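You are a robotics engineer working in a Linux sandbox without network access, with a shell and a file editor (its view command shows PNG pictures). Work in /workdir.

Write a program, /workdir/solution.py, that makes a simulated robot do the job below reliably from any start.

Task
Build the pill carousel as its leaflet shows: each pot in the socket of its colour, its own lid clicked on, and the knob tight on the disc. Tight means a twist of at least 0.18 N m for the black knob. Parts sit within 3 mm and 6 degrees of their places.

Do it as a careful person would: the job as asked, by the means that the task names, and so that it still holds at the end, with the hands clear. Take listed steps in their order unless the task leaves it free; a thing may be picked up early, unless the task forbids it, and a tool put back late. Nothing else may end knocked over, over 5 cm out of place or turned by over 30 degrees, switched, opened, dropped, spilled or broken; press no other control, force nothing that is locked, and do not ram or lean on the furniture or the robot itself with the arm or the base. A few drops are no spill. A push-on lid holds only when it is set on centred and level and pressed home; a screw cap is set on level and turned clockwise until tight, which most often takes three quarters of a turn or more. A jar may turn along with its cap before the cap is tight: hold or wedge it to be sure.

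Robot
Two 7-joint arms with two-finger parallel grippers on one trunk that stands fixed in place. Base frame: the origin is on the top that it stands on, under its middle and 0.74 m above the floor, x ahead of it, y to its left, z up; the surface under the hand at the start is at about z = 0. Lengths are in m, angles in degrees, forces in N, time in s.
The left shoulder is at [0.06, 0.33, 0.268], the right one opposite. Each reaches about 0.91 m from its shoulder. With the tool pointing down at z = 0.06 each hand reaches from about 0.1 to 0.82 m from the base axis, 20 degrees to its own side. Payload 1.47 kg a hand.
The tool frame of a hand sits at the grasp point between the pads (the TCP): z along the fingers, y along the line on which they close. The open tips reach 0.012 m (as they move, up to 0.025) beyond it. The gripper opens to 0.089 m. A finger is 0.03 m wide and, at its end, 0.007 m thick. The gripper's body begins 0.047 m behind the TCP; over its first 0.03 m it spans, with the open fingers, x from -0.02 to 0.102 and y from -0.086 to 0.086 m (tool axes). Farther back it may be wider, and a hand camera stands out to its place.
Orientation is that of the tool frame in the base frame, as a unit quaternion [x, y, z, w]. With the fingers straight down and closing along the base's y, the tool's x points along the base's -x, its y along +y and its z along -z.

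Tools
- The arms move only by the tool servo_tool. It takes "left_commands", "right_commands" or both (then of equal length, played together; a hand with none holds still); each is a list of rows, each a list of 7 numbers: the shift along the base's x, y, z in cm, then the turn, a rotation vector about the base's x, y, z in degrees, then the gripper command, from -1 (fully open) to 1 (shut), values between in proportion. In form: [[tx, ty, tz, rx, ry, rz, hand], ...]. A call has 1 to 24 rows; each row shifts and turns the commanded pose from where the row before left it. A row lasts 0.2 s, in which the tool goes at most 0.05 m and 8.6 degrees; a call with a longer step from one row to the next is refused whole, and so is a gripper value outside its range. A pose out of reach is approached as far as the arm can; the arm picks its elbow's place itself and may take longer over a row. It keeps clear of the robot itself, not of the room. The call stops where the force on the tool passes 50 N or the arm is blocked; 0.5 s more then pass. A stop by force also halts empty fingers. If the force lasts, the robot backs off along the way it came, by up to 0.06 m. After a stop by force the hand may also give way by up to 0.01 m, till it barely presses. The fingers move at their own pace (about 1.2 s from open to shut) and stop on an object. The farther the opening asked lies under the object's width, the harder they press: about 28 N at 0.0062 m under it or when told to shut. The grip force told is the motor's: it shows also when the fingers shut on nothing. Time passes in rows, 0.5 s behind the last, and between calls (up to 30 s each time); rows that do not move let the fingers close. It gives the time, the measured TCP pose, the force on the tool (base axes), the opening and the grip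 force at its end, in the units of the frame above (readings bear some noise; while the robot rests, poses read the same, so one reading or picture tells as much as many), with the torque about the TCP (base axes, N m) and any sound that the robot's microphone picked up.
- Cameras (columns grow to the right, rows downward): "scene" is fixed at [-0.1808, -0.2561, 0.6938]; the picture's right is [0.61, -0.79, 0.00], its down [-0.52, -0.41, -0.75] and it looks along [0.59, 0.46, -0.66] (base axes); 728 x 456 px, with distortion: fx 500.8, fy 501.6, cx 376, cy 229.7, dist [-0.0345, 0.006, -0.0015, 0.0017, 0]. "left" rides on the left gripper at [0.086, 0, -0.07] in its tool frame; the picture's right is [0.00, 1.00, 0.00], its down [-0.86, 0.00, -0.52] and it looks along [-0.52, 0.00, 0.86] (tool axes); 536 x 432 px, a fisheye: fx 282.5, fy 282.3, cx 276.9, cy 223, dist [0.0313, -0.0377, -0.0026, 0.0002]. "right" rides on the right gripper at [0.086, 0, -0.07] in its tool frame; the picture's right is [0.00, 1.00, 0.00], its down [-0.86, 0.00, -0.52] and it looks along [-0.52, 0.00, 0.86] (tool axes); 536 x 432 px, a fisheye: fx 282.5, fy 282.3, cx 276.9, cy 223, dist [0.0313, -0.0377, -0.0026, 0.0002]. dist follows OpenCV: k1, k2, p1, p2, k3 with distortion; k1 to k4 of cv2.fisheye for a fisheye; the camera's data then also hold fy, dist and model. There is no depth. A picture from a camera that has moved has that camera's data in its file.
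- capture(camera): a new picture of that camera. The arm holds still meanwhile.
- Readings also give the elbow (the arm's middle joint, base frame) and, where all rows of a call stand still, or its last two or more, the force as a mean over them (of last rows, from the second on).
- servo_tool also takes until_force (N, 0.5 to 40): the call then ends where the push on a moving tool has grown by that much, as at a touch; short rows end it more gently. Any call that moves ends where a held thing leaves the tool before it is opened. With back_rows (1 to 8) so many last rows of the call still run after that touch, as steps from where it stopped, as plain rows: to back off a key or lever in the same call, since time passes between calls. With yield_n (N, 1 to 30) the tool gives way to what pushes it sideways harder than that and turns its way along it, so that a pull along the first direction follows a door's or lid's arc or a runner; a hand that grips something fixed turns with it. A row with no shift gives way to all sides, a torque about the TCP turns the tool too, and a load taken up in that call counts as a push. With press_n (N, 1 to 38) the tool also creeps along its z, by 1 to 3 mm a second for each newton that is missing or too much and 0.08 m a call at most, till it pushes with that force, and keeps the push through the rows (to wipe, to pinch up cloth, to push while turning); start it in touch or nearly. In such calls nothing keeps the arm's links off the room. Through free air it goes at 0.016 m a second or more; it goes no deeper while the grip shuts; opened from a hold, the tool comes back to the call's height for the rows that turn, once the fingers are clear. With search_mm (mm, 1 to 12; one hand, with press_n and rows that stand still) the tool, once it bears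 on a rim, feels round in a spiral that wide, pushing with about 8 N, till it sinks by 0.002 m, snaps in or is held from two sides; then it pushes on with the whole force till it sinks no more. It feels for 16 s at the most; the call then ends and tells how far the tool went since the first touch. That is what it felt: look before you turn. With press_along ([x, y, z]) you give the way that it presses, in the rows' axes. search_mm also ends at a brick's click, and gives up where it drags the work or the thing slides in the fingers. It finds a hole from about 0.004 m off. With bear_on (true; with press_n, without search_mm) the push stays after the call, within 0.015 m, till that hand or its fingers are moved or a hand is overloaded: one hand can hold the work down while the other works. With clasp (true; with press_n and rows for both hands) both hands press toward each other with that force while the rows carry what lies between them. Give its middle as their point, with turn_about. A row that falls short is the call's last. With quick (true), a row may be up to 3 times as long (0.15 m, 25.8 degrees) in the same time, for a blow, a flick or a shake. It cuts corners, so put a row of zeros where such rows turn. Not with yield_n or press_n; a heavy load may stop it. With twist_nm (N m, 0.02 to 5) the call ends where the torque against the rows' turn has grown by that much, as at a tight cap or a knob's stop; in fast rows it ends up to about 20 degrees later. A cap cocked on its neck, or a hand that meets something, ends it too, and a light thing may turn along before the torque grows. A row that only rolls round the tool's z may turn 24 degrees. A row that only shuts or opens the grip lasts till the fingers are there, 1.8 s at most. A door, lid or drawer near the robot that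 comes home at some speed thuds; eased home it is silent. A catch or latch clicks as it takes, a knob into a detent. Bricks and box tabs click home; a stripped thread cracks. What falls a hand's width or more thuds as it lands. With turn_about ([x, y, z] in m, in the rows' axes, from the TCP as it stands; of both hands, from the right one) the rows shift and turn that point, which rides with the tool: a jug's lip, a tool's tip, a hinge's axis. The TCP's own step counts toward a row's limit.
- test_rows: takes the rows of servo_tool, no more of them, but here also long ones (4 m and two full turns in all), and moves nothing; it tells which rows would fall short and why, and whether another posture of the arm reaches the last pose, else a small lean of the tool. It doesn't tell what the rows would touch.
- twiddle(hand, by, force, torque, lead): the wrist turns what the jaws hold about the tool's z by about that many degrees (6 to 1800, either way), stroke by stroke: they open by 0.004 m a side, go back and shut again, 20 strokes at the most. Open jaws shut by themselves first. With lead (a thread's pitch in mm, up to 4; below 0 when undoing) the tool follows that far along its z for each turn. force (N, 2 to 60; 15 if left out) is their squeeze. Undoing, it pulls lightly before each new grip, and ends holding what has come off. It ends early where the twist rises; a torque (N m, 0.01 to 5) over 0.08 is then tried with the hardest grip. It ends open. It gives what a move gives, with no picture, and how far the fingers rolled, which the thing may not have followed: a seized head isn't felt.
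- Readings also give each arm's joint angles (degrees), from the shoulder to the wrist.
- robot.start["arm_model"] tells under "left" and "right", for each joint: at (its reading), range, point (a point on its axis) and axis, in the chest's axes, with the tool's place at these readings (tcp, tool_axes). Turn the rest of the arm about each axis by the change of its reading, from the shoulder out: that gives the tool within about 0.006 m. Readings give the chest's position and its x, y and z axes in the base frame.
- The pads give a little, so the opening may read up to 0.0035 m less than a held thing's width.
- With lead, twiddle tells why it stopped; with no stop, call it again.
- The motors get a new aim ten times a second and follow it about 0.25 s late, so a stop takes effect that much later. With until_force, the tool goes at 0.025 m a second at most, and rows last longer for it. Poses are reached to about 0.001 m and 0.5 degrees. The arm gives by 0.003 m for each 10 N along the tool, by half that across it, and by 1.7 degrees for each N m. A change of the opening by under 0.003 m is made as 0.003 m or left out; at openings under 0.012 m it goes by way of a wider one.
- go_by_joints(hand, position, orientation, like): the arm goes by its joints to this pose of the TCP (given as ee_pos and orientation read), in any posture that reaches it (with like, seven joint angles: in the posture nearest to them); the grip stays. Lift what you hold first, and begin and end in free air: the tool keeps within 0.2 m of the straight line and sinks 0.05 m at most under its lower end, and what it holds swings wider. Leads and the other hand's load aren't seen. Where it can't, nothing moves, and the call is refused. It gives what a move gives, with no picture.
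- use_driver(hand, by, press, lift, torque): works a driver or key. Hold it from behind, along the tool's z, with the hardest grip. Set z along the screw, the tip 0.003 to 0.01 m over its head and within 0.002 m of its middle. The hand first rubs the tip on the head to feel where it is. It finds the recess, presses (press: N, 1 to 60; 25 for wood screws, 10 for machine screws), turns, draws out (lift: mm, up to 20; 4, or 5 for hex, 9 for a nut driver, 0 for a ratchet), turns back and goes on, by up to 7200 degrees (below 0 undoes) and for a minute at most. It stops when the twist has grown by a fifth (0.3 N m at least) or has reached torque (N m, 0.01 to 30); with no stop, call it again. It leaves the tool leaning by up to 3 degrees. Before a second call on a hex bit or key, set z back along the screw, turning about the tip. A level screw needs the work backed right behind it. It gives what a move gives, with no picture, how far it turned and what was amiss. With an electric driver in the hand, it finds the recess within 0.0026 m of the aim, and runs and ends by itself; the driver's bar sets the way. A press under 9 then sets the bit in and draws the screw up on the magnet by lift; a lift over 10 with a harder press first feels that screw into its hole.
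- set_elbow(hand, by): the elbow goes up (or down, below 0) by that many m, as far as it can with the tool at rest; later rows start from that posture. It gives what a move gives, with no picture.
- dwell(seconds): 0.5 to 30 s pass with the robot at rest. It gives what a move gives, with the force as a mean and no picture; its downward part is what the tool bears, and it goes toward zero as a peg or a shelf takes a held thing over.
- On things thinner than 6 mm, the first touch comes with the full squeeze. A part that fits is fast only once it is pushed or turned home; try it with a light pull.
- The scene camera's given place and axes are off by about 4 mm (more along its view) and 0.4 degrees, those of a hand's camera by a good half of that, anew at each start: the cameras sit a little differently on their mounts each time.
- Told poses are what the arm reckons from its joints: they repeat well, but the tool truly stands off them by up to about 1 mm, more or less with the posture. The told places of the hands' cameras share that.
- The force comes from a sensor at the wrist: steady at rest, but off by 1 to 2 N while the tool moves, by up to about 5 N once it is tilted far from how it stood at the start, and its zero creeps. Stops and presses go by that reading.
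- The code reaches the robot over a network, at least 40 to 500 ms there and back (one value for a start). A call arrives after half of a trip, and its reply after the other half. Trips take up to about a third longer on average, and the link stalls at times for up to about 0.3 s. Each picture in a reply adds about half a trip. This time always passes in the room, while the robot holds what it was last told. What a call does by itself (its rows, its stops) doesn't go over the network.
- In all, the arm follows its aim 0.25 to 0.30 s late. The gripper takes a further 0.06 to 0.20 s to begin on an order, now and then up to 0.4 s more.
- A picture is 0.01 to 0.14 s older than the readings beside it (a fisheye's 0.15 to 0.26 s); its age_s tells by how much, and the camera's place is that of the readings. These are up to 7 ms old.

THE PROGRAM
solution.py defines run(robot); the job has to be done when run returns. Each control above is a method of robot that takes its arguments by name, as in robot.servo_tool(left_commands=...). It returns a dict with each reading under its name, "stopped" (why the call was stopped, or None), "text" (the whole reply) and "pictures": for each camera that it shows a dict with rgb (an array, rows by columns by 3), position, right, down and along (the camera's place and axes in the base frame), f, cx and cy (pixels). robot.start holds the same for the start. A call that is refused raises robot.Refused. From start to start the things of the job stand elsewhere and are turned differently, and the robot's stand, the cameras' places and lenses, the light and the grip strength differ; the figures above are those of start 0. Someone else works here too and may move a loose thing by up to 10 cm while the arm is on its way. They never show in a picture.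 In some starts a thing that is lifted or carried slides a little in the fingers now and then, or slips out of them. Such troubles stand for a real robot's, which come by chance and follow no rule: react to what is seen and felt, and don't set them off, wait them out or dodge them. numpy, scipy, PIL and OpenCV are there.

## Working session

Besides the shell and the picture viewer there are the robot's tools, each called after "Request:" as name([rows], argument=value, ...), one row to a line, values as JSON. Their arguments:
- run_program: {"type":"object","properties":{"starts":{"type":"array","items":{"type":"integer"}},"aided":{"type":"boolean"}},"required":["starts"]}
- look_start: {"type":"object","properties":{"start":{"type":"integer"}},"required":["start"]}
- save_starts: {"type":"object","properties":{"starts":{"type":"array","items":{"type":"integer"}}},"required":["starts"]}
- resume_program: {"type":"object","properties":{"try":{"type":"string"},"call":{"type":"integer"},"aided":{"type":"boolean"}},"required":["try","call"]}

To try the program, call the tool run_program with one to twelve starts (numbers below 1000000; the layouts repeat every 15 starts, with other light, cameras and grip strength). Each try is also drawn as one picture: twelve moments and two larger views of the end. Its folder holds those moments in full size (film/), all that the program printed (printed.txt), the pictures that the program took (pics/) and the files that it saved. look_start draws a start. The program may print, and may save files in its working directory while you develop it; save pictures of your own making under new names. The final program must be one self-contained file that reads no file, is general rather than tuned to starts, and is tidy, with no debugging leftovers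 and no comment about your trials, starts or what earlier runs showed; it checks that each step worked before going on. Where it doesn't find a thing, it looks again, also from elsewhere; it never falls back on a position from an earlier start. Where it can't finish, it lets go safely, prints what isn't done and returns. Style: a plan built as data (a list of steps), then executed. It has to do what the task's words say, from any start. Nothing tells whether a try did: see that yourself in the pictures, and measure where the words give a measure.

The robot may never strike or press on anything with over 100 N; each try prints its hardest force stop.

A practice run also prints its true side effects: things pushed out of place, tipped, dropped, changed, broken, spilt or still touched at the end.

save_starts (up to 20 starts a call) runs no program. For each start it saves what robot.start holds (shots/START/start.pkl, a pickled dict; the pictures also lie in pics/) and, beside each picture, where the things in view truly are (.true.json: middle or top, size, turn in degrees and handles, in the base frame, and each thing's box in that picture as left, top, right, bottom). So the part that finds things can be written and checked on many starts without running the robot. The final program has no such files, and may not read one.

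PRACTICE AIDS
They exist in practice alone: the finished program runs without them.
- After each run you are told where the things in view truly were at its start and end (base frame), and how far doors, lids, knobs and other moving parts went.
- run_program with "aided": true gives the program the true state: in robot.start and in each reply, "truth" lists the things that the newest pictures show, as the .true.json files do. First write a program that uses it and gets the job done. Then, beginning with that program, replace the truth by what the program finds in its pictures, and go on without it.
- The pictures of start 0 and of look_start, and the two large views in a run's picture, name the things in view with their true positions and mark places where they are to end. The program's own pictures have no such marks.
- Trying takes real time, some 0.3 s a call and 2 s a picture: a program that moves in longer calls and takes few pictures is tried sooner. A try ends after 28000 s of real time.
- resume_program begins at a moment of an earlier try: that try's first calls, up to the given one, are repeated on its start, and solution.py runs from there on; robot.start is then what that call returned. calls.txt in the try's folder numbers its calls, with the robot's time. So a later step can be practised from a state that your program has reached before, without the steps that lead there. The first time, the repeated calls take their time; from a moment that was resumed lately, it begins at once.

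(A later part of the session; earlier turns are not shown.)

```bash
cd /workdir; wc -l src/*.py; cat src/10_head.py src/15_things.py
```

```text
   141 src/10_head.py
   264 src/15_things.py
   361 src/20_vision.py
   242 src/30_room.py
   183 src/40_arm.py
   668 src/50_skills.py
    85 src/60_plan.py
   104 src/90_dev.py
  2048 total
"""Builds the pill carousel: pots into their sockets, lids clicked on, disc, knob.

The hand cameras find the parts and measure them, on the table and in the fingers,
by fitting their outlines.  The plan is a list of steps; each step checks its result
by touch, sound or sight and is tried again when that check fails.

Lengths are in m and angles in degrees.  A pose of a hand is the array
[x, y, z, heading, pitch]: heading is the compass direction of the hand's camera side,
and pitch raises that side by a turn about the line on which the fingers close.
"""
import contextlib
import itertools
from dataclasses import dataclass, field, replace
from functools import cached_property, lru_cache

import cv2
import numpy as np
from scipy import ndimage, optimize
from scipy.spatial.transform import Rotation

# ---------------------------------------------------------------- the kit and the robot

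HUES = {"red": 3, "orange": 24, "yellow": 47, "green": 114,
        "teal": 179, "blue": 223, "purple": 273}
COLOURS = list(HUES)  # clockwise round the carousel
KIT = [*itertools.product(("pot", "lid"), COLOURS), ("disc", "grey"), ("knob", "black")]


@dataclass(frozen=True)
class Shape:
    """A round part: its outline as circles (radius, height), how wide it is where it is
    gripped, and how high over its foot the fingertips then are."""
    outline: tuple
    height: float = 0.0
    grip_width: float = 0.0
    tip_height: float = 0.0

    @cached_property
    def radius(self):
        return max(r for r, _ in self.outline)

    @cached_property
    def points(self):
        circle = compass(np.arange(0.0, 360.0, 5.0))
        return np.vstack([np.c_[r * circle, np.full(len(circle), h)] for r, h in self.outline])


SHAPES = {
    "pot": Shape(((0.0175, 0.0), (0.0179, 0.0345), (0.0175, 0.036)), 0.036, 0.035, 0.0165),
    "lid": Shape(((0.0211, 0.0), (0.0211, 0.0105), (0.0208, 0.0115)), 0.0115, 0.042, 0.002),
    "disc": Shape(((0.0559, 0.0), (0.056, 0.0045)), 0.0045, 0.024, 0.006),
    "knob": Shape(((0.0156, 0.0), (0.0162, 0.002), (0.0162, 0.019), (0.0145, 0.021)),
                  0.021, 0.0317, 0.003),
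    "closed pot": Shape(((0.0175, 0.0), (0.0211, 0.0275), (0.0211, 0.038), (0.0208, 0.039)),
                        0.039, 0.042, 0.027),
    "pot mouth": Shape(((0.015, 0.036),)),
    "lid mouth": Shape(((0.019, 0.0),)),
    "knob mouth": Shape(((0.0045, 0.0),)),
    "ring": Shape(((0.02115, 0.0), (0.0214, 0.0125)), 0.0125),
    "plate": Shape(((0.1052, 0.012),), 0.012),
    "post": Shape(((0.009, 0.0), (0.009, 0.04), (0.004, 0.07)), 0.07, 0.018, 0.026),
}
PLATE_RADIUS, PLATE_TOP = 0.106, 0.012
SOCKET_CIRCLE = 0.066
RING_TOP, POT_TOP, LID_TOP, STUD_TOP = 0.024, 0.048, 0.052, 0.082
# Height of a part's foot where it first meets its place, and where it rests when set on.
ENTRY = {"pot": RING_TOP, "closed pot": RING_TOP, "lid": POT_TOP, "disc": STUD_TOP, "knob": STUD_TOP}
REST = {"pot": PLATE_TOP, "closed pot": PLATE_TOP, "lid": 0.0403, "disc": 0.0523, "knob": 0.0772}
HUB_HEIGHT, KNOB_HOME = 0.013, 0.0695
THREAD_PITCH_MM = 1.25
TIGHT = 0.25  # N m; the task asks for at least 0.18

SHOULDERS = {"left": np.array([0.06, 0.33]), "right": np.array([0.06, -0.33])}
# The robot's own columns, flanges, plugs and camera pole as upright posts: x, y, radius, top.
FIXTURES = [post for x, y in SHOULDERS.values() for post in
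            ((x, y, 0.048, 0.31), (x, y, 0.063, 0.014), (x - 0.07, y, 0.03, 0.06))] + [
    (0.0, 0.0, 0.05, 0.1), (0.042, 0.0, 0.036, 0.1), (-0.03, 0.0, 0.04, 1.0), (-0.09, 0.0, 0.04, 1.0)]
WORK_MIDDLE, WORK_RADIUS = np.array([0.25, 0.26]), 0.58  # the parts lie within this circle
CORNER = WORK_MIDDLE - WORK_RADIUS
CELL = 0.01  # of the map of the other things on the table
SMALL, TALLEST = 0.065, 0.28  # the heights that such a thing is taken to have at least and at most
ELBOW_ROOM = 0.5  # farther from the shoulders, whatever is not seen through may be a wall
OPEN = 0.089
NEAR, FAR = 0.2, 0.7  # easy reach from the shoulder with the fingers straight down
WRISTS = np.arange(-150.0, 151.0, 15.0)  # headings, counted from straight out from the shoulder
EASY_LEAN = 15.0  # fingers that point farther away from the shoulder make the elbow swing out
PITCHES = np.arange(-35.0, 61.0)
UP = np.array([0.0, 0.0, 1.0])


class Trouble(Exception):
    """A step did not go as meant."""


class NoView(Trouble):
    """The camera cannot be brought to look at a place."""


class NoGrip(Trouble):
    """The fingers do not get round a part."""


def wrap(angle):
    return (angle + 180.0) % 360.0 - 180.0


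def compass(angle):
    angle = np.radians(angle)
    return np.stack([np.cos(angle), np.sin(angle)], axis=-1)


def bearing(vector):
    return float(np.degrees(np.arctan2(vector[1], vector[0])))


def length(vector):
    return np.linalg.norm(vector, axis=-1)


def unit(vector):
    return vector / np.maximum(length(vector), 1e-12)[..., None]


def lean_to(axis):
    """The rotation vector that takes the upright to this axis."""
    return unit(np.cross(UP, axis) + [1e-9, 0.0, 0.0]) * np.arctan2(length(axis[:2]), axis[2])


def attitude(pose):
    """The tool's axes at a pose, or at each of many."""
    return Rotation.from_euler("ZXY", np.insert(pose[..., 3:], 1, 180.0, axis=-1), degrees=True)


def outward_lean(wrist, pitch):
    """By about what angle the fingers point away from the shoulder."""
    return pitch * np.cos(np.radians(wrist))


def shifted(pose, shift):
    return np.r_[pose[:3] + shift, pose[3:]]



# ---------------------------------------------------------------- the shapes of things

@dataclass(eq=False)
class Part:
    """A round thing.  foot is the middle of its underside, or None while it is not found;
    lean is the rotation vector that takes it from upright to how it lies."""
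    kind: str
    colour: str
    foot: np.ndarray = None
    lean: np.ndarray = field(default_factory=lambda: np.zeros(3))

    def __str__(self):
        return f"{self.colour} {self.kind}"

    @property
    def shape(self):
        return SHAPES[self.kind]

    @property
    def axes(self):
        return cv2.Rodrigues(self.lean)[0]

    @property
    def middle(self):
        return self.foot + self.axes[:, 2] * self.shape.height / 2

    @property
    def tilt(self):
        return float(np.degrees(np.arccos(np.clip(self.axes[2, 2], -1.0, 1.0))))

    @property
    def lying(self):
        return self.kind != "disc" and abs(self.tilt - 90.0) < 35.0

    @property
    def mouth(self):
        """The inner edge of its open end."""
        return replace(self, kind=f"{self.kind} mouth", colour="shade")

    def points(self):
        return self.foot + self.shape.points @ self.axes.T

    def features(self):
        return [self, self.mouth] if self.kind == "pot" else [self]

    def posed(self, middle, lean):
        axis = cv2.Rodrigues(lean)[0][:, 2]
        return replace(self, foot=middle - axis * self.shape.height / 2, lean=lean)

    def resting(self, spot, step):
        """Copies that stand on a spot, or lie there on their side in steps of direction."""
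        shape, angles = self.shape, np.arange(0.0, 180.0 * (self.kind != "disc"), step)
        return [self.posed(spot + shape.height / 2 * UP, np.zeros(3))] + [
            self.posed(spot + shape.radius * UP, np.r_[np.pi / 2 * compass(angle), 0.0])
            for angle in angles]

    def moved(self, change):
        """A copy, shifted by change[:3] and turned by the rotation vector change[3:]."""
        turn = Rotation.from_rotvec(change[3:6]) * Rotation.from_rotvec(self.lean)
        return self.posed(self.middle + change[:3], turn.as_rotvec())

    def meets(self, starts, ends):
        """At what share of their way these straight lines enter it; 1 where they do not."""
        axes = self.axes
        (x, y, z), (dx, dy, dz) = ((starts - self.foot) @ axes).T, ((ends - starts) @ axes).T
        flat = dx * dx + dy * dy + 1e-12
        nearest = -(x * dx + y * dy) / flat
        half = np.sqrt(np.maximum(
            nearest ** 2 - (x * x + y * y - (self.shape.radius + 0.0007) ** 2) / flat, 0.0))
        bottom, top = -z / (dz + 1e-12), (self.shape.height - z) / (dz + 1e-12)
        enter = np.maximum(np.minimum(bottom, top), np.maximum(nearest - half, 0.0))
        leave = np.minimum(np.maximum(bottom, top), np.minimum(nearest + half, 1.0))
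        return np.where(leave > enter, enter, 1.0)


@dataclass(frozen=True, eq=False)
class Base:
    """The carousel's base: the middle of its underside and the direction of the red socket."""
    foot: np.ndarray
    turn: float

    def direction(self, colour):
        return self.turn - COLOURS.index(colour) * 360.0 / len(COLOURS)

    def socket(self, colour):
        return self.foot + np.r_[SOCKET_CIRCLE * compass(self.direction(colour)), PLATE_TOP]

    def rings(self):
        return [Part("ring", colour, self.socket(colour)) for colour in COLOURS]

    @property
    def plate(self):
        return Part("plate", "white", self.foot)

    @property
    def post(self):
        return Part("post", "white", self.foot + PLATE_TOP * UP)

    def features(self):
        return [*self.rings(), self.plate]

    def moved(self, change):
        return Base(self.foot + change[:3], self.turn + np.degrees(change[3]))


def finger_reach(opening):
    """How far the fingertips stand beyond the TCP; they swing on links as they open."""
    return np.sqrt(0.055 ** 2 - (opening / 2 - 0.009) ** 2) - 0.0295


@lru_cache(maxsize=None)
def hand_blocks(opening_mm):
    """The hand as blocks, each a cloud of points along its edges, in the tool's axes."""
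    half, tip = opening_mm / 2000.0, finger_reach(opening_mm / 1000.0)
    finger = [(tip, half, half + 0.007), (tip - 0.007, half, half + 0.007),
              (tip - 0.008, half, half + 0.012), (tip - 0.037, half, half + 0.013),
              (tip - 0.062, half + 0.003, half + 0.034), (-0.085, 0.015, 0.056 + 0.6 * half)]
    pairs = [[(z, -0.016, 0.016, side * inner, side * outer) for z, inner, outer in ends]
             for side in (-1, 1) for ends in zip(finger, finger[1:])]
    pairs += [[(-0.075, -0.0375, 0.0375, -0.05, 0.05), (-0.15, -0.0375, 0.0375, -0.05, 0.05)],
              [(-0.06, 0.07, 0.118, -0.02, 0.02), (-0.1, 0.04, 0.118, -0.02, 0.02)]]
    blocks = []
    for ends in pairs:
        corners = np.array([[(x0, y0, z), (x1, y0, z), (x1, y1, z), (x0, y1, z)]
                            for z, x0, x1, y0, y1 in ends])
        rims = np.linspace(corners, np.roll(corners, 1, axis=1), 4, endpoint=False)
        levels = 2 + int(abs(ends[0][0] - ends[1][0]) / 0.012)
        blocks.append(np.linspace(rims[:, 0], rims[:, 1], levels).reshape(-1, 3))
    wrist = Shape(tuple((0.046, z) for z in np.arange(-0.15, -0.29, -0.025)), 0.0)
    return blocks + [wrist.points[::5]]


@dataclass(frozen=True, eq=False)
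class Hold:
    """How a part lies in the fingers: its foot and its axis, in the tool's axes."""
    part: Part
    foot: np.ndarray
    axis: np.ndarray

    @classmethod
    def taking(cls, part, pose):
        """The hold that comes about when the fingers shut on a part and square it."""
        back = attitude(pose).inv()
        axis = back.apply(part.axes[:, 2])
        axis = unit(axis * ([0, 1, 0] if abs(axis[1]) > 0.7 else [1, 0, 1]))
        middle = back.apply(part.middle - pose[:3]) * [1, 0, 1]
        return cls(part, middle - axis * part.shape.height / 2, axis)

    def at(self, tool):
        return replace(self.part, foot=tool[0] + tool[1].apply(self.foot),
                       lean=lean_to(tool[1].apply(self.axis)))

    def points(self):
        return replace(self.part, foot=self.foot, lean=lean_to(self.axis)).points()[::4]

    @property
    def width(self):
        return self.part.shape.height if abs(self.axis[1]) > 0.7 else self.part.shape.grip_width

    @property
    def pitch(self):
        """The hand's pitch at which the part is upright."""
        return bearing([-self.axis[2], self.axis[0]])

    def tilt(self, pitch):
        upright = compass(pitch) @ [-self.axis[2], self.axis[0]]
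        return np.degrees(np.arccos(np.clip(upright, -1.0, 1.0)))

    @property
    def square(self):
        """Whether the part can be fitted from this hold."""
        return self.tilt(0.0) < 8.0 and abs(self.foot[0]) < 0.009

    def awkwardness(self, pitches):
        """How ill each pitch suits setting the part down: best is that it comes to stand,
        next that it comes to lie on its side, and it should touch before the fingertips do."""
        tilts, down = self.tilt(pitches), compass(pitches + 90.0).T
        tips = np.array([[x, finger_reach(self.width)] for x in (-0.016, 0.016)])
        fall = np.maximum((tips @ down).max(0) - (self.points()[:, ::2] @ down).max(0), 0.0)
        return abs(pitches) / 30.0 + 500.0 * fall + np.where(
            tilts < 33.0, tilts / 5.0, 10.0 + np.minimum(abs(tilts - 86.0) / 2.0, 20.0))

    def pose(self, foot, heading):
        """The hand's pose at which the part stands upright on that spot."""
        pose = np.r_[foot, heading, self.pitch]
        return shifted(pose, -attitude(pose).apply(self.foot))

    def landing(self, spot, heading, pitch):
        """The hand's pose at which the part, or else a fingertip, meets the table at a spot."""
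        pose = np.r_[0.0, 0.0, 0.0, heading, pitch]
        middle = self.at((pose[:3], attitude(pose))).middle
        return shifted(pose, spot - [*middle[:2], hand_points(pose, self.width, self)[:, 2].min()])


def hand_points(poses, opening, hold=None):
    """The points of a hand, its load and the wrist joint that may hang under a slanting hand,
    at each of an array of poses."""
    body = np.vstack(hand_blocks(round(opening * 1000)) + ([hold.points()] if hold else []))
    flat = poses.reshape(-1, 5)
    axes = attitude(flat).as_matrix()
    joint = -0.27 * axes[:, None, :, 2] - abs(axes[:, 2:, :1]) * np.c_[
        0.04 * compass(np.arange(0.0, 360.0, 45.0)), np.full(8, 0.12)]
    points = flat[:, None, :3] + np.hstack([body @ axes.transpose(0, 2, 1), joint])
    return points.reshape(*poses.shape[:-1], -1, 3)


def grasp_pose(part, heading, pitch, shallow=0, aside=0.0):
    """The hand's pose for a grip; slanting fingers take a low part with their lower corners.

    For want of room the grip may be shallow (by 1 or 2 grades) and aside of the middle."""
    shape, axis, middle = part.shape, part.axes[:, 2], part.middle
    turn = attitude(np.r_[part.foot, heading, pitch])
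    up = UP if part.lying else axis * np.sign(axis[2])
    slant = turn.apply([1.0, 0.0, 0.0]) @ up
    if not part.lying:
        tips = shape.tip_height if abs(slant) < 0.1 else min(shape.tip_height, 0.006)
        tips += shallow * 0.2 * shape.height
        lowest, spare = tips - shape.height / 2, 0.25 * max(shape.height - tips, 0.01)
    elif abs(turn.apply([0.0, 1.0, 0.0]) @ axis) > 0.7:  # by its faces
        lowest, spare = (-0.006, 0.004, shape.radius - 0.006)[shallow], 0.008
        middle = middle - axis * axis[2] * (lowest + shape.radius) / 2
    else:
        lowest, spare = ((-0.012, 0.008), (-0.006, 0.002), (-0.003, 0.001))[shallow]
    if abs(slant) >= 0.1:  # the fingers' corners are cut off
        lowest = min(lowest, (shape.radius - 0.003 if part.lying else shape.height / 2) - 0.0095)
    corner = min(0.015, spare / max(abs(slant), 1e-6))
    across = aside if abs(slant) < 0.1 else np.sign(slant) * (corner - 0.015)
    tip = turn.apply([across, 0.0, finger_reach(shape.grip_width)])
    return np.r_[middle + (lowest + corner * abs(slant)) * up - tip, heading, pitch]


def grasp_poses(part, swing, grade):
    """The poses in which to grip a part, with the fingers closing level across or along it;
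    the higher the grade, the more makeshift ones are among them."""
    axis, wrists = part.axes[:, 2], WRISTS
    if length(axis[:2]) > 0.15:
        turns = np.arange(0.0, 360.0, 90.0 if part.lying else 180.0)[:, None]
        skews = 7.0 * np.arange(-max(grade, 1), max(grade, 1) + 1) / length(axis[:2])
        wrists = wrap(bearing(axis) - swing + turns + skews)
    manners = [(shallow, 0.005 * aside) for shallow in range(grade + 1)
               for aside in range(-grade, grade + 1) if shallow + abs(aside) < 4]
    poses = []
    for heading in swing + wrists[abs(wrists) < 155.0]:
        own = np.clip(bearing([axis[2], -axis[:2] @ compass(heading)]), -30.0, 60.0).round()
        poses += [grasp_pose(part, heading, pitch, *manner) for manner in manners
                  for pitch in {own, 0, -15, -23, -30, 15, 30, 45, 60}]
    return np.unique(poses, axis=0)


def span(part, pose):
    """How wide the fingers must be open to pass a part on their way to a pose."""
    _, y, z = attitude(pose).inv().apply(part.points() - pose[:3]).T
    return 2.0 * abs(y[z < finger_reach(part.shape.grip_width)]).max(initial=0.0)


def backed(pose, by):
    """A pose drawn back along the fingers."""
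    return shifted(pose, attitude(pose).apply([0.0, 0.0, -by]))


def raised(pose, by=0.042):
    return shifted(pose, by * UP)
```

```bash
cd /workdir; cat src/20_vision.py
```

```text
# ---------------------------------------------------------------- seeing

class View:
    """A picture of a hand camera, with the place from which it was taken."""

    def __init__(self, picture, mount, tool, opening):
        self.told = (np.array(picture["position"], float),
                     np.array([picture[key] for key in ("right", "down", "along")], float).T)
        self.focal = np.array([picture["f"], picture["fy"]])
        self.centre = np.array([picture["cx"], picture["cy"]])
        angles = np.linspace(0.0, 1.25, 500)
        bent = angles * np.polyval([*picture["dist"][::-1], 1.0], angles ** 2)
        self.lens = np.r_[angles, np.pi], np.r_[bent, bent[-1] + 1.5]
        self.remount(mount)
        rgb = cv2.GaussianBlur(np.asarray(picture["rgb"], np.float32), (0, 0), 0.7)
        self.pixels = np.dstack(np.meshgrid(np.arange(rgb.shape[1]), np.arange(rgb.shape[0])))

        self.clear = (length((self.pixels - self.centre) / self.focal) < 1.06).astype(np.uint8)
        self.clear[:3] = self.clear[-26:] = self.clear[:, :3] = self.clear[:, -3:] = 0
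        for block in hand_blocks(round(opening * 1000))[:-3]:
            corners = self.project(tool[0] + tool[1].apply(block)).round().astype(np.int32)
            cv2.fillConvexPoly(self.clear, cv2.convexHull(corners), 0)

        # The table is grey, and most of what is seen of the work space is table.
        ground = self.on_plane(self.pixels[::4, ::4], 0.0)[..., :2]
        table = (self.clear[::4, ::4] > 0) & (length(ground - WORK_MIDDLE) < 0.4)
        self.rgb = rgb / np.maximum(np.median(rgb[::4, ::4][table | (table.sum() < 500)], 0), 8)
        hue, saturation, value = cv2.split(cv2.cvtColor(self.rgb, cv2.COLOR_RGB2HSV))
        self.hue, self.saturation = hue, saturation * value / (value + 0.08)
        self.light = np.log(self.rgb.mean(2) + 0.1)

    def remount(self, mount):
        """Corrects the camera's told place by a shift and a turn in its own axes."""
        place, axes = self.told
        self.place = place + axes @ mount[:3]
        self.axes = axes @ cv2.Rodrigues(np.array(mount[3:6]))[0]

    def project(self, points):
        local = (points - self.place) @ self.axes
        bent = np.interp(np.arctan2(length(local[..., :2]), local[..., 2]), *self.lens)
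        return self.centre + self.focal * unit(local[..., :2]) * bent[..., None]

    def on_plane(self, pixels, z):
        flat = (pixels - self.centre) / self.focal
        angle = np.interp(length(flat), *self.lens[::-1])[..., None]
        ray = np.concatenate([unit(flat) * np.sin(angle), np.cos(angle)], -1) @ self.axes.T
        return self.place + ray * ((z - self.place[2]) / np.minimum(ray[..., 2:], -1e-3))

    def tint(self, colour):
        """How much each pixel looks like that colour."""
        if colour in HUES:
            width = 11.0 if HUES[colour] < 60 else 19.0
            return self.saturation * np.clip(1.5 - abs(wrap(self.hue - HUES[colour])) / width, 0, 1)
        greyness = 0.0 if colour == "shade" else -self.saturation
        return (0.5 if colour == "white" else -0.5) * self.light + greyness

    def silhouette(self, part):
        return cv2.convexHull(self.project(part.points()).astype(np.float32))

    def cover(self, parts, margin):
        """Mask of the pixels that these parts take up, widened by a margin."""
        mask = np.zeros_like(self.clear)
        for part in parts:
            cv2.fillConvexPoly(mask, self.silhouette(part).round().astype(np.int32), 1)
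        return cv2.dilate(mask, np.ones((2 * margin + 1,) * 2))

    def edges(self, part, others, window):
        """Points on a part's outline, and across each the nearest edge of the right sense.

        Gives the points (as weights on the part's own), the outline's normals, the edges'
        pixels and whether an edge was found at all."""
        points = part.points()
        pixels = self.project(points)
        loop = cv2.convexHull(pixels.astype(np.float32), returnPoints=False)[:, 0]
        first, second = loop, np.roll(loop, -1)
        along = np.r_[0.0, np.cumsum(length(pixels[second] - pixels[first]))]
        count = int(np.clip(along[-1] / 3.0, 16, 120))
        marks = np.interp(np.arange(count) * along[-1] / count, along, np.arange(len(along)))
        first, second, share = first[marks.astype(int)], second[marks.astype(int)], marks % 1.0
        blend = np.zeros((count, len(points)))
        blend[np.arange(count), first], blend[np.arange(count), second] = 1.0 - share, share
        points, normals = blend @ points, unit(pixels[second] - pixels[first]) @ [[0, -1], [1, 0]]
        pixels = self.project(points)

        margin = 0.0 if part.colour in HUES else 3.0
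        seen = (sample(self.clear, pixels + normals * (2 * margin - 3.0)) > 0) & (
            sample(self.clear, pixels - normals * 4.0) > 0)
        for other in others:
            beyond = 1.0 if other.colour == part.colour else -0.01  # like on like shows no edge
            seen &= other.meets(self.place, points + beyond * (points - self.place)) == 1.0
        blend, pixels, normals = blend[seen], pixels[seen], normals[seen]

        steps = np.arange(-window - 1.5, window + 1.51, 0.25)
        lines = pixels[:, None] + steps[:, None] * normals[:, None]
        tint, rgb = sample(self.tint(part.colour), lines), sample(self.rgb, lines, cv2.INTER_CUBIC)
        steps, slope = steps[6:-6], length(rgb[:, 7:-3] - rgb[:, 3:-7])
        peak = (slope[:, 1:-1] >= slope[:, :-2]) & (slope[:, 1:-1] >= slope[:, 2:])
        worth = (peak * np.sqrt(slope[:, 1:-1]) * np.clip(tint[:, :-12] - tint[:, 12:], 0.0, 0.25))
        best = (worth * np.exp(-0.5 * (steps / window) ** 2)).argmax(1)
        found = worth[np.arange(len(best)), best] > 0.005
        return blend, normals, pixels + normals * steps[best, None], found


def sample(image, pixels, manner=cv2.INTER_LINEAR):
    """An image's values at any array of pixels; zero outside it."""
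    flat = np.asarray(pixels, np.float32).reshape(-1, 2)
    grid = np.resize(flat, (len(flat) // 256 + 1, 256, 2))
    values = cv2.remap(image, grid, None, manner).reshape(-1, *image.shape[2:])
    return values[:len(flat)].reshape(*np.shape(pixels)[:-1], *image.shape[2:])


def fit(views, model, spread, others=(), windows=(7, 4, 2.5, 2), mount=None):
    """Fits the outlines of the parts model(change) to the edges in the views.

    spread tells how far each number of the change may be expected to go.  With a mount,
    its last six correct that.  Gives the change and the share of the outlines on an edge."""
    spread = np.array(spread, float)

    def pose(scaled):
        for view in views if mount is not None else ():
            view.remount(mount + (scaled * spread)[-6:])
        return [feature for part in model(scaled * spread) for feature in part.features()]

    def misses(scaled):
        points = [part.points() for part in pose(scaled)]
        return np.concatenate([((view.project(blend @ points[index]) - edges) * normals).sum(1)
                               for view, index, blend, normals, edges, _ in matches])

    scaled, nudges = np.zeros(len(spread)), 1e-3 * np.eye(len(spread))
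    for window in windows:
        parts = pose(scaled)
        matches = [(view, index, *view.edges(part, [*others, *set(parts) - {part}], window))
                   for view in views for index, part in enumerate(parts)]
        found, miss = np.concatenate([match[-1] for match in matches]), misses(scaled)
        slopes = np.array([misses(scaled + nudge) - miss if size else 0.0 * miss
                           for nudge, size in zip(nudges, spread)]) * 1e3
        for slack in np.geomspace(window, max(0.12 * window, 0.45), 8):
            weighed = slopes * found / (1.0 + (miss / slack) ** 2)
            step = -np.linalg.solve(weighed @ slopes.T + np.eye(len(spread)),
                                    weighed @ miss + scaled)
            scaled, miss = scaled + step, miss + step @ slopes
    pose(scaled)
    return scaled * spread, (found & (abs(miss) < 1.0)).sum() / max(len(miss), 16)


def blobs(view, colour, known):
    """Convex outlines of the patches of a colour that these known things do not account for."""
    tint = view.tint(colour) * view.clear * (1 - view.cover(
        [thing for thing in known if thing.colour == colour], 2))
    for level in (0.13, 0.22, 0.33, 0.45):
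        mask = cv2.morphologyEx((tint > level).astype(np.uint8), cv2.MORPH_CLOSE, np.ones((3, 3)))
        for contour in cv2.findContours(mask, cv2.RETR_LIST, cv2.CHAIN_APPROX_SIMPLE)[0]:
            hull = cv2.convexHull(contour).astype(np.float32)
            area = -cv2.contourArea(contour, oriented=True)  # below zero for a hole
            if max(120, 0.6 * cv2.contourArea(hull)) < area < 30000:
                yield hull


def centroid(outline):
    moments = cv2.moments(outline)
    return np.array([moments["m10"], moments["m01"]]) / max(moments["m00"], 1e-6)


def match(view, blob, part):
    """Slides a part, at its height, under a patch; gives it and how well the two overlap."""
    for step in range(2):
        height = part.middle[2]
        start = view.on_plane(centroid(view.silhouette(part)), height) if step else part.middle
        part = replace(part, foot=part.foot + view.on_plane(centroid(blob), height) - start)
        if length(part.foot[:2] - WORK_MIDDLE) > WORK_RADIUS:
            return part, 0.0
    outline = view.silhouette(part)
    shared = cv2.intersectConvexConvex(blob, outline)[0]
    return part, shared / (cv2.contourArea(blob) + cv2.contourArea(outline) - shared)


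def ground_grid(cell, z=0.0):
    steps = np.arange(-WORK_RADIUS, WORK_RADIUS, cell)
    x, y = np.meshgrid(steps + WORK_MIDDLE[0], steps + WORK_MIDDLE[1])
    return np.dstack([x, y, np.full_like(x, z)])


def rounds(view, part, cell=0.002):
    """Places where a circle of a flat part's size stands out from the table by its shade."""
    grid = ground_grid(cell, part.foot[2] + part.shape.height)
    pixels = view.project(grid)
    light = view.light + 2.0 * view.saturation * (part.foot[2] > 0.0)  # or from lids, by its grey
    light = cv2.GaussianBlur(sample(light, pixels), (0, 0), 1.0)
    slope = np.dstack(np.gradient(-light if part.colour == "white" else light)[::-1])
    slope *= (cv2.erode(sample(view.clear, pixels), np.ones((7, 7)))
              / (length(slope) + 0.012))[..., None]
    steps = np.arange(-56, 57) * cell
    spokes = np.dstack(np.meshgrid(steps, steps))
    rim = np.exp(-0.5 * ((length(spokes) - part.shape.radius) / (0.5 * cell)) ** 2)
    votes = sum(cv2.filter2D(slope[..., i], -1, unit(spokes)[..., i] * rim / rim.sum())
                for i in range(2))
    peaks = (votes > max(0.2, 0.6 * votes.max())) & (votes == cv2.dilate(votes, np.ones((15, 15))))
    return [(replace(part, foot=np.r_[place[:2], part.foot[2]]), min(0.65 + 0.45 * vote, 0.99))
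            for place, vote in zip(grid[peaks], votes[peaks])]


def sightings(views, postures, known=(), least_overlap=0.65):
    """Where a part may be, in one of these postures: the likeliest first, each with a worth
    that is about a half for each view that shows it plainly."""
    if postures[0].kind in ("disc", "plate"):
        seen = [[found for posture in postures if posture.tilt == 0.0
                 for found in rounds(view, posture)] for view in views]
    else:
        seen = [[match(view, blob, posture) for blob in blobs(view, postures[0].colour, known)
                 for posture in postures] for view in views]
    seen = [[(part, overlap ** 16) for part, overlap in found if overlap > least_overlap]
            for found in seen]
    ranked = []
    for part, own in itertools.chain(*seen):
        votes = [max([vote for other, vote in found if other.lean is part.lean
                      and length(other.foot - part.foot) < 0.01], default=0.0) for found in seen]
        ranked.append((part, 0.8 * sum(votes) + 0.2 * own))
    kept = []
    for part, worth in sorted(ranked, key=lambda pair: -pair[1]):
        if all(length(other.middle - part.middle) > 0.015 for other, _ in kept):
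            kept.append((part, worth))
    return kept


def rough_posture(views, part, near, known):
    """How a part, close to a place, covers the most of its colour in front of known things."""
    steps = np.linspace(-1.0, 1.0, 56) * (0.035 + 1.5 * part.shape.radius)
    window = near + np.stack(np.meshgrid(steps, steps, 0.0), axis=-1).reshape(-1, 3)
    unlike = np.array([True] + [thing.colour != part.colour for thing in known])
    rays = []
    for view in views:
        pixels = view.project(window)
        ground = view.on_plane(pixels, 0.0)
        ways = np.array([np.ones(len(window)), *(thing.meets(view.place, ground) for thing in known)])
        telling = sample(view.clear, pixels) * unlike[ways.argmin(0)]
        tint = np.clip(sample(view.tint(part.colour), pixels), 0.0, 0.35) * telling
        around = cv2.GaussianBlur(tint.reshape(56, 56), (0, 0),
                                  30.0 * part.shape.radius / steps[-1]).ravel()
        rays.append((np.tile(view.place, (len(window), 1)),
                     view.place + ways.min(0)[:, None] * (ground - view.place),
                     (tint - 0.8 * around - 0.04) * telling))
    starts, ends, worths = map(np.concatenate, zip(*rays))

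    def misfit(guess):
        posed = part.posed(guess[:3], np.r_[guess[3:], 0.0])
        sunk = max(-0.001 - posed.points()[:, 2].min(), 0.0)
        return 1e4 * sunk - worths @ (posed.meets(starts, ends) < 1.0)

    bounds = [*(near[:2, None] + [-0.035, 0.035]), (0.002, 0.09), (-1.6, 1.6), (-1.6, 1.6)]
    best = optimize.differential_evolution(misfit, bounds, strategy="currenttobest1bin",
                                           maxiter=70, tol=0.002, seed=0, polish=False).x
    return part.posed(best[:3], np.r_[best[3:], 0.0])


def rim_posture(views, part, near):
    """How a flat part, close to a place, best lays its rim along the edges of its shade."""
    rim = np.r_[part.shape.radius * compass(np.arange(0.0, 360.0, 12.0)).T, np.zeros((1, 30))]
    slopes = [np.dstack(np.gradient(cv2.GaussianBlur(view.tint(part.colour), (0, 0), 1.5))[::-1])
              for view in views]
    slopes = [slope * (view.clear / (length(slope) + 0.01))[..., None]
              for view, slope in zip(views, slopes)]
    chance, extent = np.random.default_rng(0), np.array([0.06, 0.06, 0.04, 0.7, 0.7])
    guesses = np.r_[near[:2], 0.04, 0.0, 0.0] + extent * chance.uniform(-1.0, 1.0, (40000, 5))
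    for blur in (5.0, 3.5, 2.5, 1.5, 1.0):
        axes = Rotation.from_rotvec(np.insert(guesses[:, 3:], 2, 0.0, axis=1)).as_matrix()
        points, worth = guesses[:, None, :3] + (axes @ rim).transpose(0, 2, 1), 0.0
        for view, slope in zip(views, slopes):
            pixels = view.project(points)
            inward = unit(pixels.mean(1, keepdims=True) - pixels)
            worth += (sample(cv2.GaussianBlur(slope, (0, 0), blur), pixels) * inward).sum((1, 2))
        best = guesses[np.argsort(-worth * (points[..., 2].min(1) > -0.006))[:200]]
        guesses = np.repeat(best, 40, axis=0) + 0.014 * blur * chance.normal(0.0, extent, (8000, 5))
    return part.posed(best[0, :3], np.r_[best[0, 3:], 0.0])


def exact_posture(views, part, known):
    """Improves a guess at how a part lies; gives it and the share of its outline on an edge."""
    change, _ = fit(views, lambda c: [part.moved(c)], [0.004] * 3 + [0] * 3, known, (7, 4))
    part = right_way_round(views, part.moved(change), known)
    change, share = fit(views, lambda c: [part.moved(c)], [0.002] * 3 + [0.1] * 3, known, (4, 3, 2))
    return part.moved(change), share


def right_way_round(views, part, known):
    ways = [part.posed(part.middle, lean_to(sign * part.axes[:, 2])) for sign in (1, -1)]
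    return max(ways, key=lambda way: likelihood(views, way, known))


def likelihood(views, part, known):
    """How much speaks for a part's lying this way round and not the other."""
    if part.mouth.kind not in SHAPES:
        return -part.tilt
    mouth = part.mouth
    centre = mouth.points().mean(0)
    facing = max(unit(view.place - centre) @ unit(centre - part.middle) for view in views)
    _, share = fit(views, lambda c: [mouth.moved(c)], [0.001] * 3 + [0.03] * 3, [part, *known], (3, 2))
    return (share - 0.55) * max(facing, 0.0)


def find_base(views):
    """The white plate that has the sockets' colours on it, turned to suit them; or None."""
    turns, best, most = np.arange(0.0, 360.0, 2.0), None, 0.5
    for plate, _ in sightings(views, [Part("plate", "white", np.zeros(3))])[:4]:
        votes = np.zeros(len(turns))
        for colour in COLOURS:
            sockets = np.array([Base(plate.foot, turn).socket(colour) for turn in turns])
            rings = sockets[:, None] + SHAPES["ring"].points[::4] * [0.93, 0.93, 1.0]
            votes += np.max([sample(view.tint(colour), view.project(rings)).mean(1)
                             for view in views], axis=0)
        if votes.max() > most:
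            best, most = Base(plate.foot, turns[votes.argmax()]), votes.max()
    return best


def bare_table(view, parts):
    """Mask of the even, grey surface round these parts, and of the parts themselves."""
    light = cv2.GaussianBlur(view.light, (0, 0), 1.0)
    rough = (length(np.dstack(np.gradient(light))) > 0.016) | (view.light < -0.8) | (
        cv2.blur(view.saturation, (5, 5)) > 0.13)
    even = 1 - cv2.dilate(cv2.medianBlur(rough.astype(np.uint8), 3), np.ones((3, 3)))
    known = view.cover(parts, 8)
    even = cv2.morphologyEx(even * view.clear * (1 - known), cv2.MORPH_OPEN, np.ones((7, 7)))
    count, labels = cv2.connectedComponents(even)
    beside = np.bincount(labels[cv2.dilate(known, np.ones((15, 15))) * even > 0], minlength=count)
    return ((beside > 0.2 * beside.max())[labels] | known) * view.clear


def skyline(views):
    """For each pixel of the first view, how high at most the thing stands that it shows:
    the height at which its fine detail agrees with that in the views taken close by."""
    def pooled(image):
        return cv2.GaussianBlur(image, (0, 0), 2.0) + 0.5 * cv2.GaussianBlur(image, (0, 0), 7.0)

    details = [cv2.GaussianBlur(view.light, (0, 0), 1.0) - cv2.GaussianBlur(view.light, (0, 0), 3.0)
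               for view in views]
    details = [detail / (abs(detail) + 0.03) for detail in details]
    first, levels, misses = views[0], np.arange(0.0, TALLEST, 0.005), []
    for z in levels:
        points, miss, count = first.on_plane(first.pixels[::2, ::2], z), 0.015, 0.015
        for view, detail in zip(views[1:], details[1:]):
            pixels = view.project(points)
            shown = sample(view.clear, pixels) * first.clear[::2, ::2]
            miss = miss + shown * abs(sample(detail, pixels) - details[0][::2, ::2])
            count = count + shown
        misses.append(pooled(miss) / pooled(count))
    sure = np.min(misses, 0) < 0.8 * np.median(misses, 0)
    heights = np.where(sure, levels[np.argmin(misses, 0)], 0.0).astype(np.float32)
    heights = cv2.dilate(cv2.medianBlur(heights, 5), np.ones((5, 5)))
    heights[~ndimage.binary_closing(sure, iterations=3)] = TALLEST
    return cv2.resize(heights, first.light.shape[::-1])


def seen_through(view, parts, heights=TALLEST):
    """Which cells of the space over the table a view shows to hold nothing but these parts."""
    heights = np.where(view.clear, np.maximum(heights + 0.006, SMALL), TALLEST)
    heights = np.where(bare_table(view, parts), -CELL, heights).astype(np.float32)
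    grid = ground_grid(CELL)
    return np.dstack([sample(TALLEST - heights, view.project(grid + z * UP)) > TALLEST - z
                      for z in np.arange(0.0, TALLEST - CELL / 2, CELL)])
```

```bash
cd /workdir; cat src/30_room.py
```

```text
# ---------------------------------------------------------------- the work space

class Room:
    """What stands where, and how a hand gets about among it."""

    def __init__(self):
        self.parts = {(kind, colour): Part(kind, colour) for kind, colour in KIT}
        self.fitted = []
        self.base = None
        self.first_views = []
        self.table = None  # outline of the ground on which the parts were first found
        self.reach = np.min([length(ground_grid(CELL)[..., None, :2] - shoulder)
                             for shoulder in SHOULDERS.values()], axis=0)
        self.free = self.reach < 0.1  # of other things
        self.leeway = np.ones(self.free.shape)  # each cell's distance from other things

    def loose(self):
        return [part for part in self.parts.values()
                if part.foot is not None and part not in self.fitted]

    def things(self):
        frame = [self.base.plate, self.base.post, *self.base.rings()] if self.base else []
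        return frame + self.fitted + self.loose()

    def place(self, part, base=None):
        """Where a part's foot belongs."""
        base = base or self.base
        middle = base.socket(part.colour) if part.colour in HUES else base.foot
        return np.r_[middle[:2], REST[part.kind]]

    def over_base(self, place, margin=0.0):
        return length((place - self.base.foot)[:2]) < PLATE_RADIUS + margin

    def seated(self, part):
        return replace(part, foot=self.place(part), lean=np.zeros(3))

    def in_place(self, part):
        return length(part.foot - self.place(part)) < 0.003 and part.tilt < 6.0

    def fit(self, part):
        if part.kind == "closed pot":
            part.kind = "pot"
            self.fitted.append(self.parts["lid", part.colour])
        self.fitted.append(part)
        self.set_base(self.base)

    def remove(self, part):
        part.foot = None
        self.fitted = [other for other in self.fitted if other is not part]

    def loosen(self, pot):
        """Counts a fitted pot as loose again, in one piece with its lid if it has that on."""
        lid = self.parts["lid", pot.colour]
        self.fitted.remove(pot)
        if lid in self.fitted:
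            self.remove(lid)
            pot.kind = "closed pot"

    def set_base(self, base):
        self.base = Base(base.foot * [1, 1, 0], base.turn)
        for part in self.fitted:
            part.foot, part.lean = self.place(part), np.zeros(3)

    def identify(self, views):
        """Looks for the base and the upright parts in these views; tells whether all are there."""
        base = find_base(views)
        if base is None:
            return False
        self.set_base(base)
        self.first_views = views
        for part in self.parts.values():
            part.foot, part.lean = None, np.zeros(3)
            for seen, worth in sightings(views, [replace(part, foot=np.zeros(3))]):
                if worth > 0.2 and self.distances(seen.middle[None] - UP)[0] > 0.008:
                    part.foot = seen.foot
                    break
        ground = np.vstack([thing.points()[:, :2] for thing in self.things()])
        self.table = cv2.convexHull(ground.astype(np.float32))
        return len(self.loose()) == len(self.parts)

    def traces(self, part, view):
        """The likeliest places at which a view shows something of a missing part."""
        postures = part.resting(np.zeros(3), 60.0) + part.resting(LID_TOP * UP, 180.0)[:1]
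        taken = [(x, y, radius + 0.008) for x, y, radius, _ in FIXTURES]
        if part.colour not in HUES:
            taken += [(*other.middle[:2], 0.02) for other in self.loose()]
        places = [seen.middle for seen, _ in sightings([view], postures, self.things(), 0.3)
                  if seen.middle[2] < LID_TOP or self.over_base(seen.middle)]
        return [place for place in places if self.distances(place[None] * [1, 1, 0])[1] > -0.018
                and all(length(place[:2] - [x, y]) > radius for x, y, radius in taken)][:2]

    def examine(self, part, views, near):
        """How a part lies close to a place, and what share of its outline shows."""
        known = self.things()
        rough = (rim_posture(views, part, near) if part.kind == "disc"
                 else rough_posture(views, part, near, known))
        ground = np.r_[rough.middle[:2], PLATE_TOP * self.over_base(rough.middle)]
        guesses = [rough, part.posed(near, np.zeros(3)), *part.resting(ground, 22.5)]
        if length((near - self.place(part))[:2]) < 0.05:
            guesses.append(self.seated(part))
        fits = [exact_posture(views, guess, known) for guess in guesses]
        return max([(seen, share * self.has_room(seen)) for seen, share in fits],
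                   key=lambda pair: pair[1])

    def has_room(self, part):
        """Whether a part could lie like this without being deep in the fitted ones."""
        core = 0.4 * part.middle + 0.6 * part.points()
        return all(other.meets(core, core + 1e-4).min() == 1.0
                   for other in self.fitted if other.colour != part.colour)

    def foreign(self, seen):
        """Whether what looks like a part lies among other things and was there from the first."""
        spots = [(view, view.project(seen.middle[None])) for view in self.first_views]
        return self.distances(seen.middle[None])[1] < -0.008 and all(
            sample(view.tint(seen.colour), spot) > 0.1 for view, spot in spots
            if sample(view.clear, spot))

    def chart(self, views, heights=TALLEST):
        """Adds to the map of the other things.  Unseen space counts as taken where it stands
        on the table or closely overhangs what does."""
        for view in views:
            self.free = self.free | seen_through(view, self.things(), heights)
        standing = np.logical_and.accumulate(~self.free, axis=2)
        bulky = ndimage.binary_opening(standing, np.ones((5, 5, 1)))
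        full = ~self.free & (standing | ndimage.binary_dilation(bulky, np.ones((9, 9, 1))))
        full = np.dstack([full] + [bulky[..., -1:] & (self.reach > ELBOW_ROOM)] * 12)
        self.leeway = CELL * np.where(full, 0.5 - ndimage.distance_transform_edt(full),
                                      ndimage.distance_transform_edt(~full) - 0.5)

    def posts(self, beside=None):
        """The known things, but for those at one spot, as upright posts: x, y, radius, top."""
        posts = [*FIXTURES]
        for part in self.things():
            outline, middle = part.points(), part.middle[:2]
            radius, top = length(outline[:, :2] - middle).max(), outline[:, 2].max()
            if beside is not None and length(middle - beside[:2]) < 0.008:
                continue
            if part.kind == "post":
                posts += [(*middle, radius, LID_TOP), (*middle, 0.006, STUD_TOP)]
            else:
                posts += [(*middle, radius, top + HUB_HEIGHT * (part.kind == "disc"))]
        return np.array(posts, np.float32)

    def distances(self, points, beside=None):
        """How far points are from the known things, and from whatever else may stand there."""
        x, y, z = np.moveaxis(points, -1, 0).astype(np.float32)
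        known = np.full(x.shape, 0.1, np.float32)
        for post_x, post_y, radius, top in self.posts(beside):
            low = z < top + 0.04
            wide = np.hypot(x[low] - post_x, y[low] - post_y) - radius
            known[low] = np.minimum(known[low], np.maximum(wide, z[low] - top))
        cells = np.array([y - CORNER[1], x - CORNER[0], z]) / CELL
        return known, ndimage.map_coordinates(self.leeway, cells, order=1, mode="nearest")

    def gaps(self, poses, opening, hold=None, beside=None):
        """The same two distances for a hand and its load, at each of these poses."""
        return [gap.min(-1) for gap in self.distances(hand_points(poses, opening, hold), beside)]

    def relief(self, margin, leeway):
        """A function that gives the height of the ground under points, with things widened."""
        fine = CELL / 3
        levels = ((self.leeway < leeway) * np.arange(self.leeway.shape[2])).max(2) * CELL
        levels[self.leeway[..., -1] < leeway] = 1.0
        heights = np.kron(levels, np.ones((3, 3)))[1:, 1:].astype(np.float32)
        for x, y, radius, top in sorted(self.posts().tolist(), key=lambda post: post[3]):
            post = cv2.circle(np.zeros_like(heights), (([x, y] - CORNER) / fine).round().astype(int),
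                              round((radius + margin) / fine), top, -1)
            heights = np.maximum(heights, post)
        return lambda points: sample(heights, (points[..., :2] - CORNER) / fine, cv2.INTER_NEAREST)

    def route(self, arm, goal, hold=None):
        """A clear way round the shoulder to a pose: short, and with a load also low and, where
        that costs little, not over other things."""
        start, end = arm.to_polar(arm.pose), arm.to_polar(goal)
        shares = np.linspace(0.0, 1.0, 25)
        busy = min(max(abs(end - start)[[0, 3, 4]]) / 30.0, 1.0)
        bow = np.minimum(np.minimum(shares, 1.0 - shares) * 4.0, 1.0)
        ways = []
        for bulge, timing in itertools.product((0.0, 0.04, -0.04, 0.09, -0.09, 0.15, -0.15),
                                               ((0.0, 1.0), (0.2, 0.8), (0.1, 0.5), (0.5, 0.9))):
            way = start + shares[:, None] * (end - start)
            way[:, 3:] = start[3:] + (end - start)[3:] * np.interp(shares, timing, [0, 1])[:, None]
            excess = 1.0 - EASY_LEAN / np.maximum(outward_lean(*way[:, 3:].T), EASY_LEAN)
            way[:, 4] *= 1.0 - excess * bow * busy
            least = NEAR + 0.03 + 0.27 * np.sin(np.radians(outward_lean(*way[:, 3:].T)))
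            radius = np.clip(way[:, 1] + bulge, least, FAR)
            way[:, 1] += (radius - way[:, 1]) * bow * busy
            ways.append([arm.polar(*mark) for mark in way])
        ways = np.array(ways)

        opening = max(arm.read("gripper_width"), arm.opening)
        known, other = (gap.min() for gap in self.gaps(ways[0, ::24], opening, hold))
        ground = self.relief(np.clip(known - 0.004, -0.005, 0.012), min(other - 0.008, 0.016))
        points = hand_points(ways, opening, hold)
        heights = ground(points)
        too_high = heights > 0.3
        blocked = (too_high & (points[..., 2] < heights)).any(-1)
        need = ways[..., 2] + (heights * ~too_high + 0.011 - points[..., 2]).max(-1)
        need[:, ::24] = np.maximum(need[:, ::24], ways[:, ::24, 2])
        strides = length(np.diff(ways * [1, 1, 0, 0.002, 0.002], axis=1))
        along = np.cumsum(np.insert(strides, 0, 0.0, axis=1), axis=1)
        fall = np.maximum(abs(along[:, None] - along[..., None]) - 0.025, 0.0)
        floor = min(start[2], end[2]) if hold else ways[..., 2]
        ways[..., 2] = np.maximum((need[:, None] - fall).max(-1), floor)
        ways[..., 2] = np.minimum(ways[..., 2], max(start[2], end[2], 0.33))

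        ways = np.insert(ways, [0, 25], [arm.pose, goal], axis=1)
        change = np.diff(ways, axis=1)
        rows = np.maximum(length(change[..., :3]) / 0.04, length(change[..., 3:]) / 8.0)
        risk = np.ones(ways.shape[:2])
        if hold:
            among_pots = length(ways[..., :2] - self.base.foot[:2]) < SOCKET_CIRCLE - 0.008
            risk += 15.0 * ways[..., 2] + 5.0 * (ground(ways) > 0.0) + 10.0 * among_pots
        way = ways[((rows * risk[:, 1:]).sum(1) + 100.0 * (blocked | (need > 0.335)).sum(1)).argmin()]
        # Pauses, so that the corners above the two ends are not cut.
        first = [way[1]] * 2 if way[1, 2] > start[2] + 0.004 else []
        last = [way[-2]] * 2 if way[-2, 2] > end[2] + 0.004 else []
        return [*first, *way[2:-2], *last, goal]

    def base_room(self, middle):
        """How much room the base would have round it, standing there."""
        rim = Part("plate", "white", middle).points()
        return min([self.distances(rim)[1].min() + 0.008] + [
            length(part.middle[:2] - middle[:2]) - part.shape.radius - PLATE_RADIUS
            for part in self.loose()])

    def free_spots(self, part, near, arm):
        """Places on the table, in easy reach of the left hand, to set a part down."""
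        spots = ground_grid(0.02).reshape(-1, 3)
        reach = length(spots[:, :2] - SHOULDERS["left"])
        spots = spots[(reach > NEAR + 0.04) & (reach < 0.55) & (length(spots) > 0.17)
                      & (length(spots[:, :2] - arm.shoulder) < FAR - 0.04)]
        spots = spots[[cv2.pointPolygonTest(self.table, spot[:2].tolist(), True) > 0.02
                       for spot in spots]]
        known, other = self.distances(spots)
        room = np.minimum(known, other) - part.shape.radius
        worth = (np.minimum(room, 0.05) + 0.1 * np.minimum(other, 0.2)
                 + 0.2 * np.minimum(length(spots[:, :2] - SHOULDERS["left"]), 0.32)
                 - 0.04 * length(spots[:, :2] - near[:2]))
        return [spots[i] for i in np.argsort(-worth)[:12:3] if room[i] > 0.008]
```

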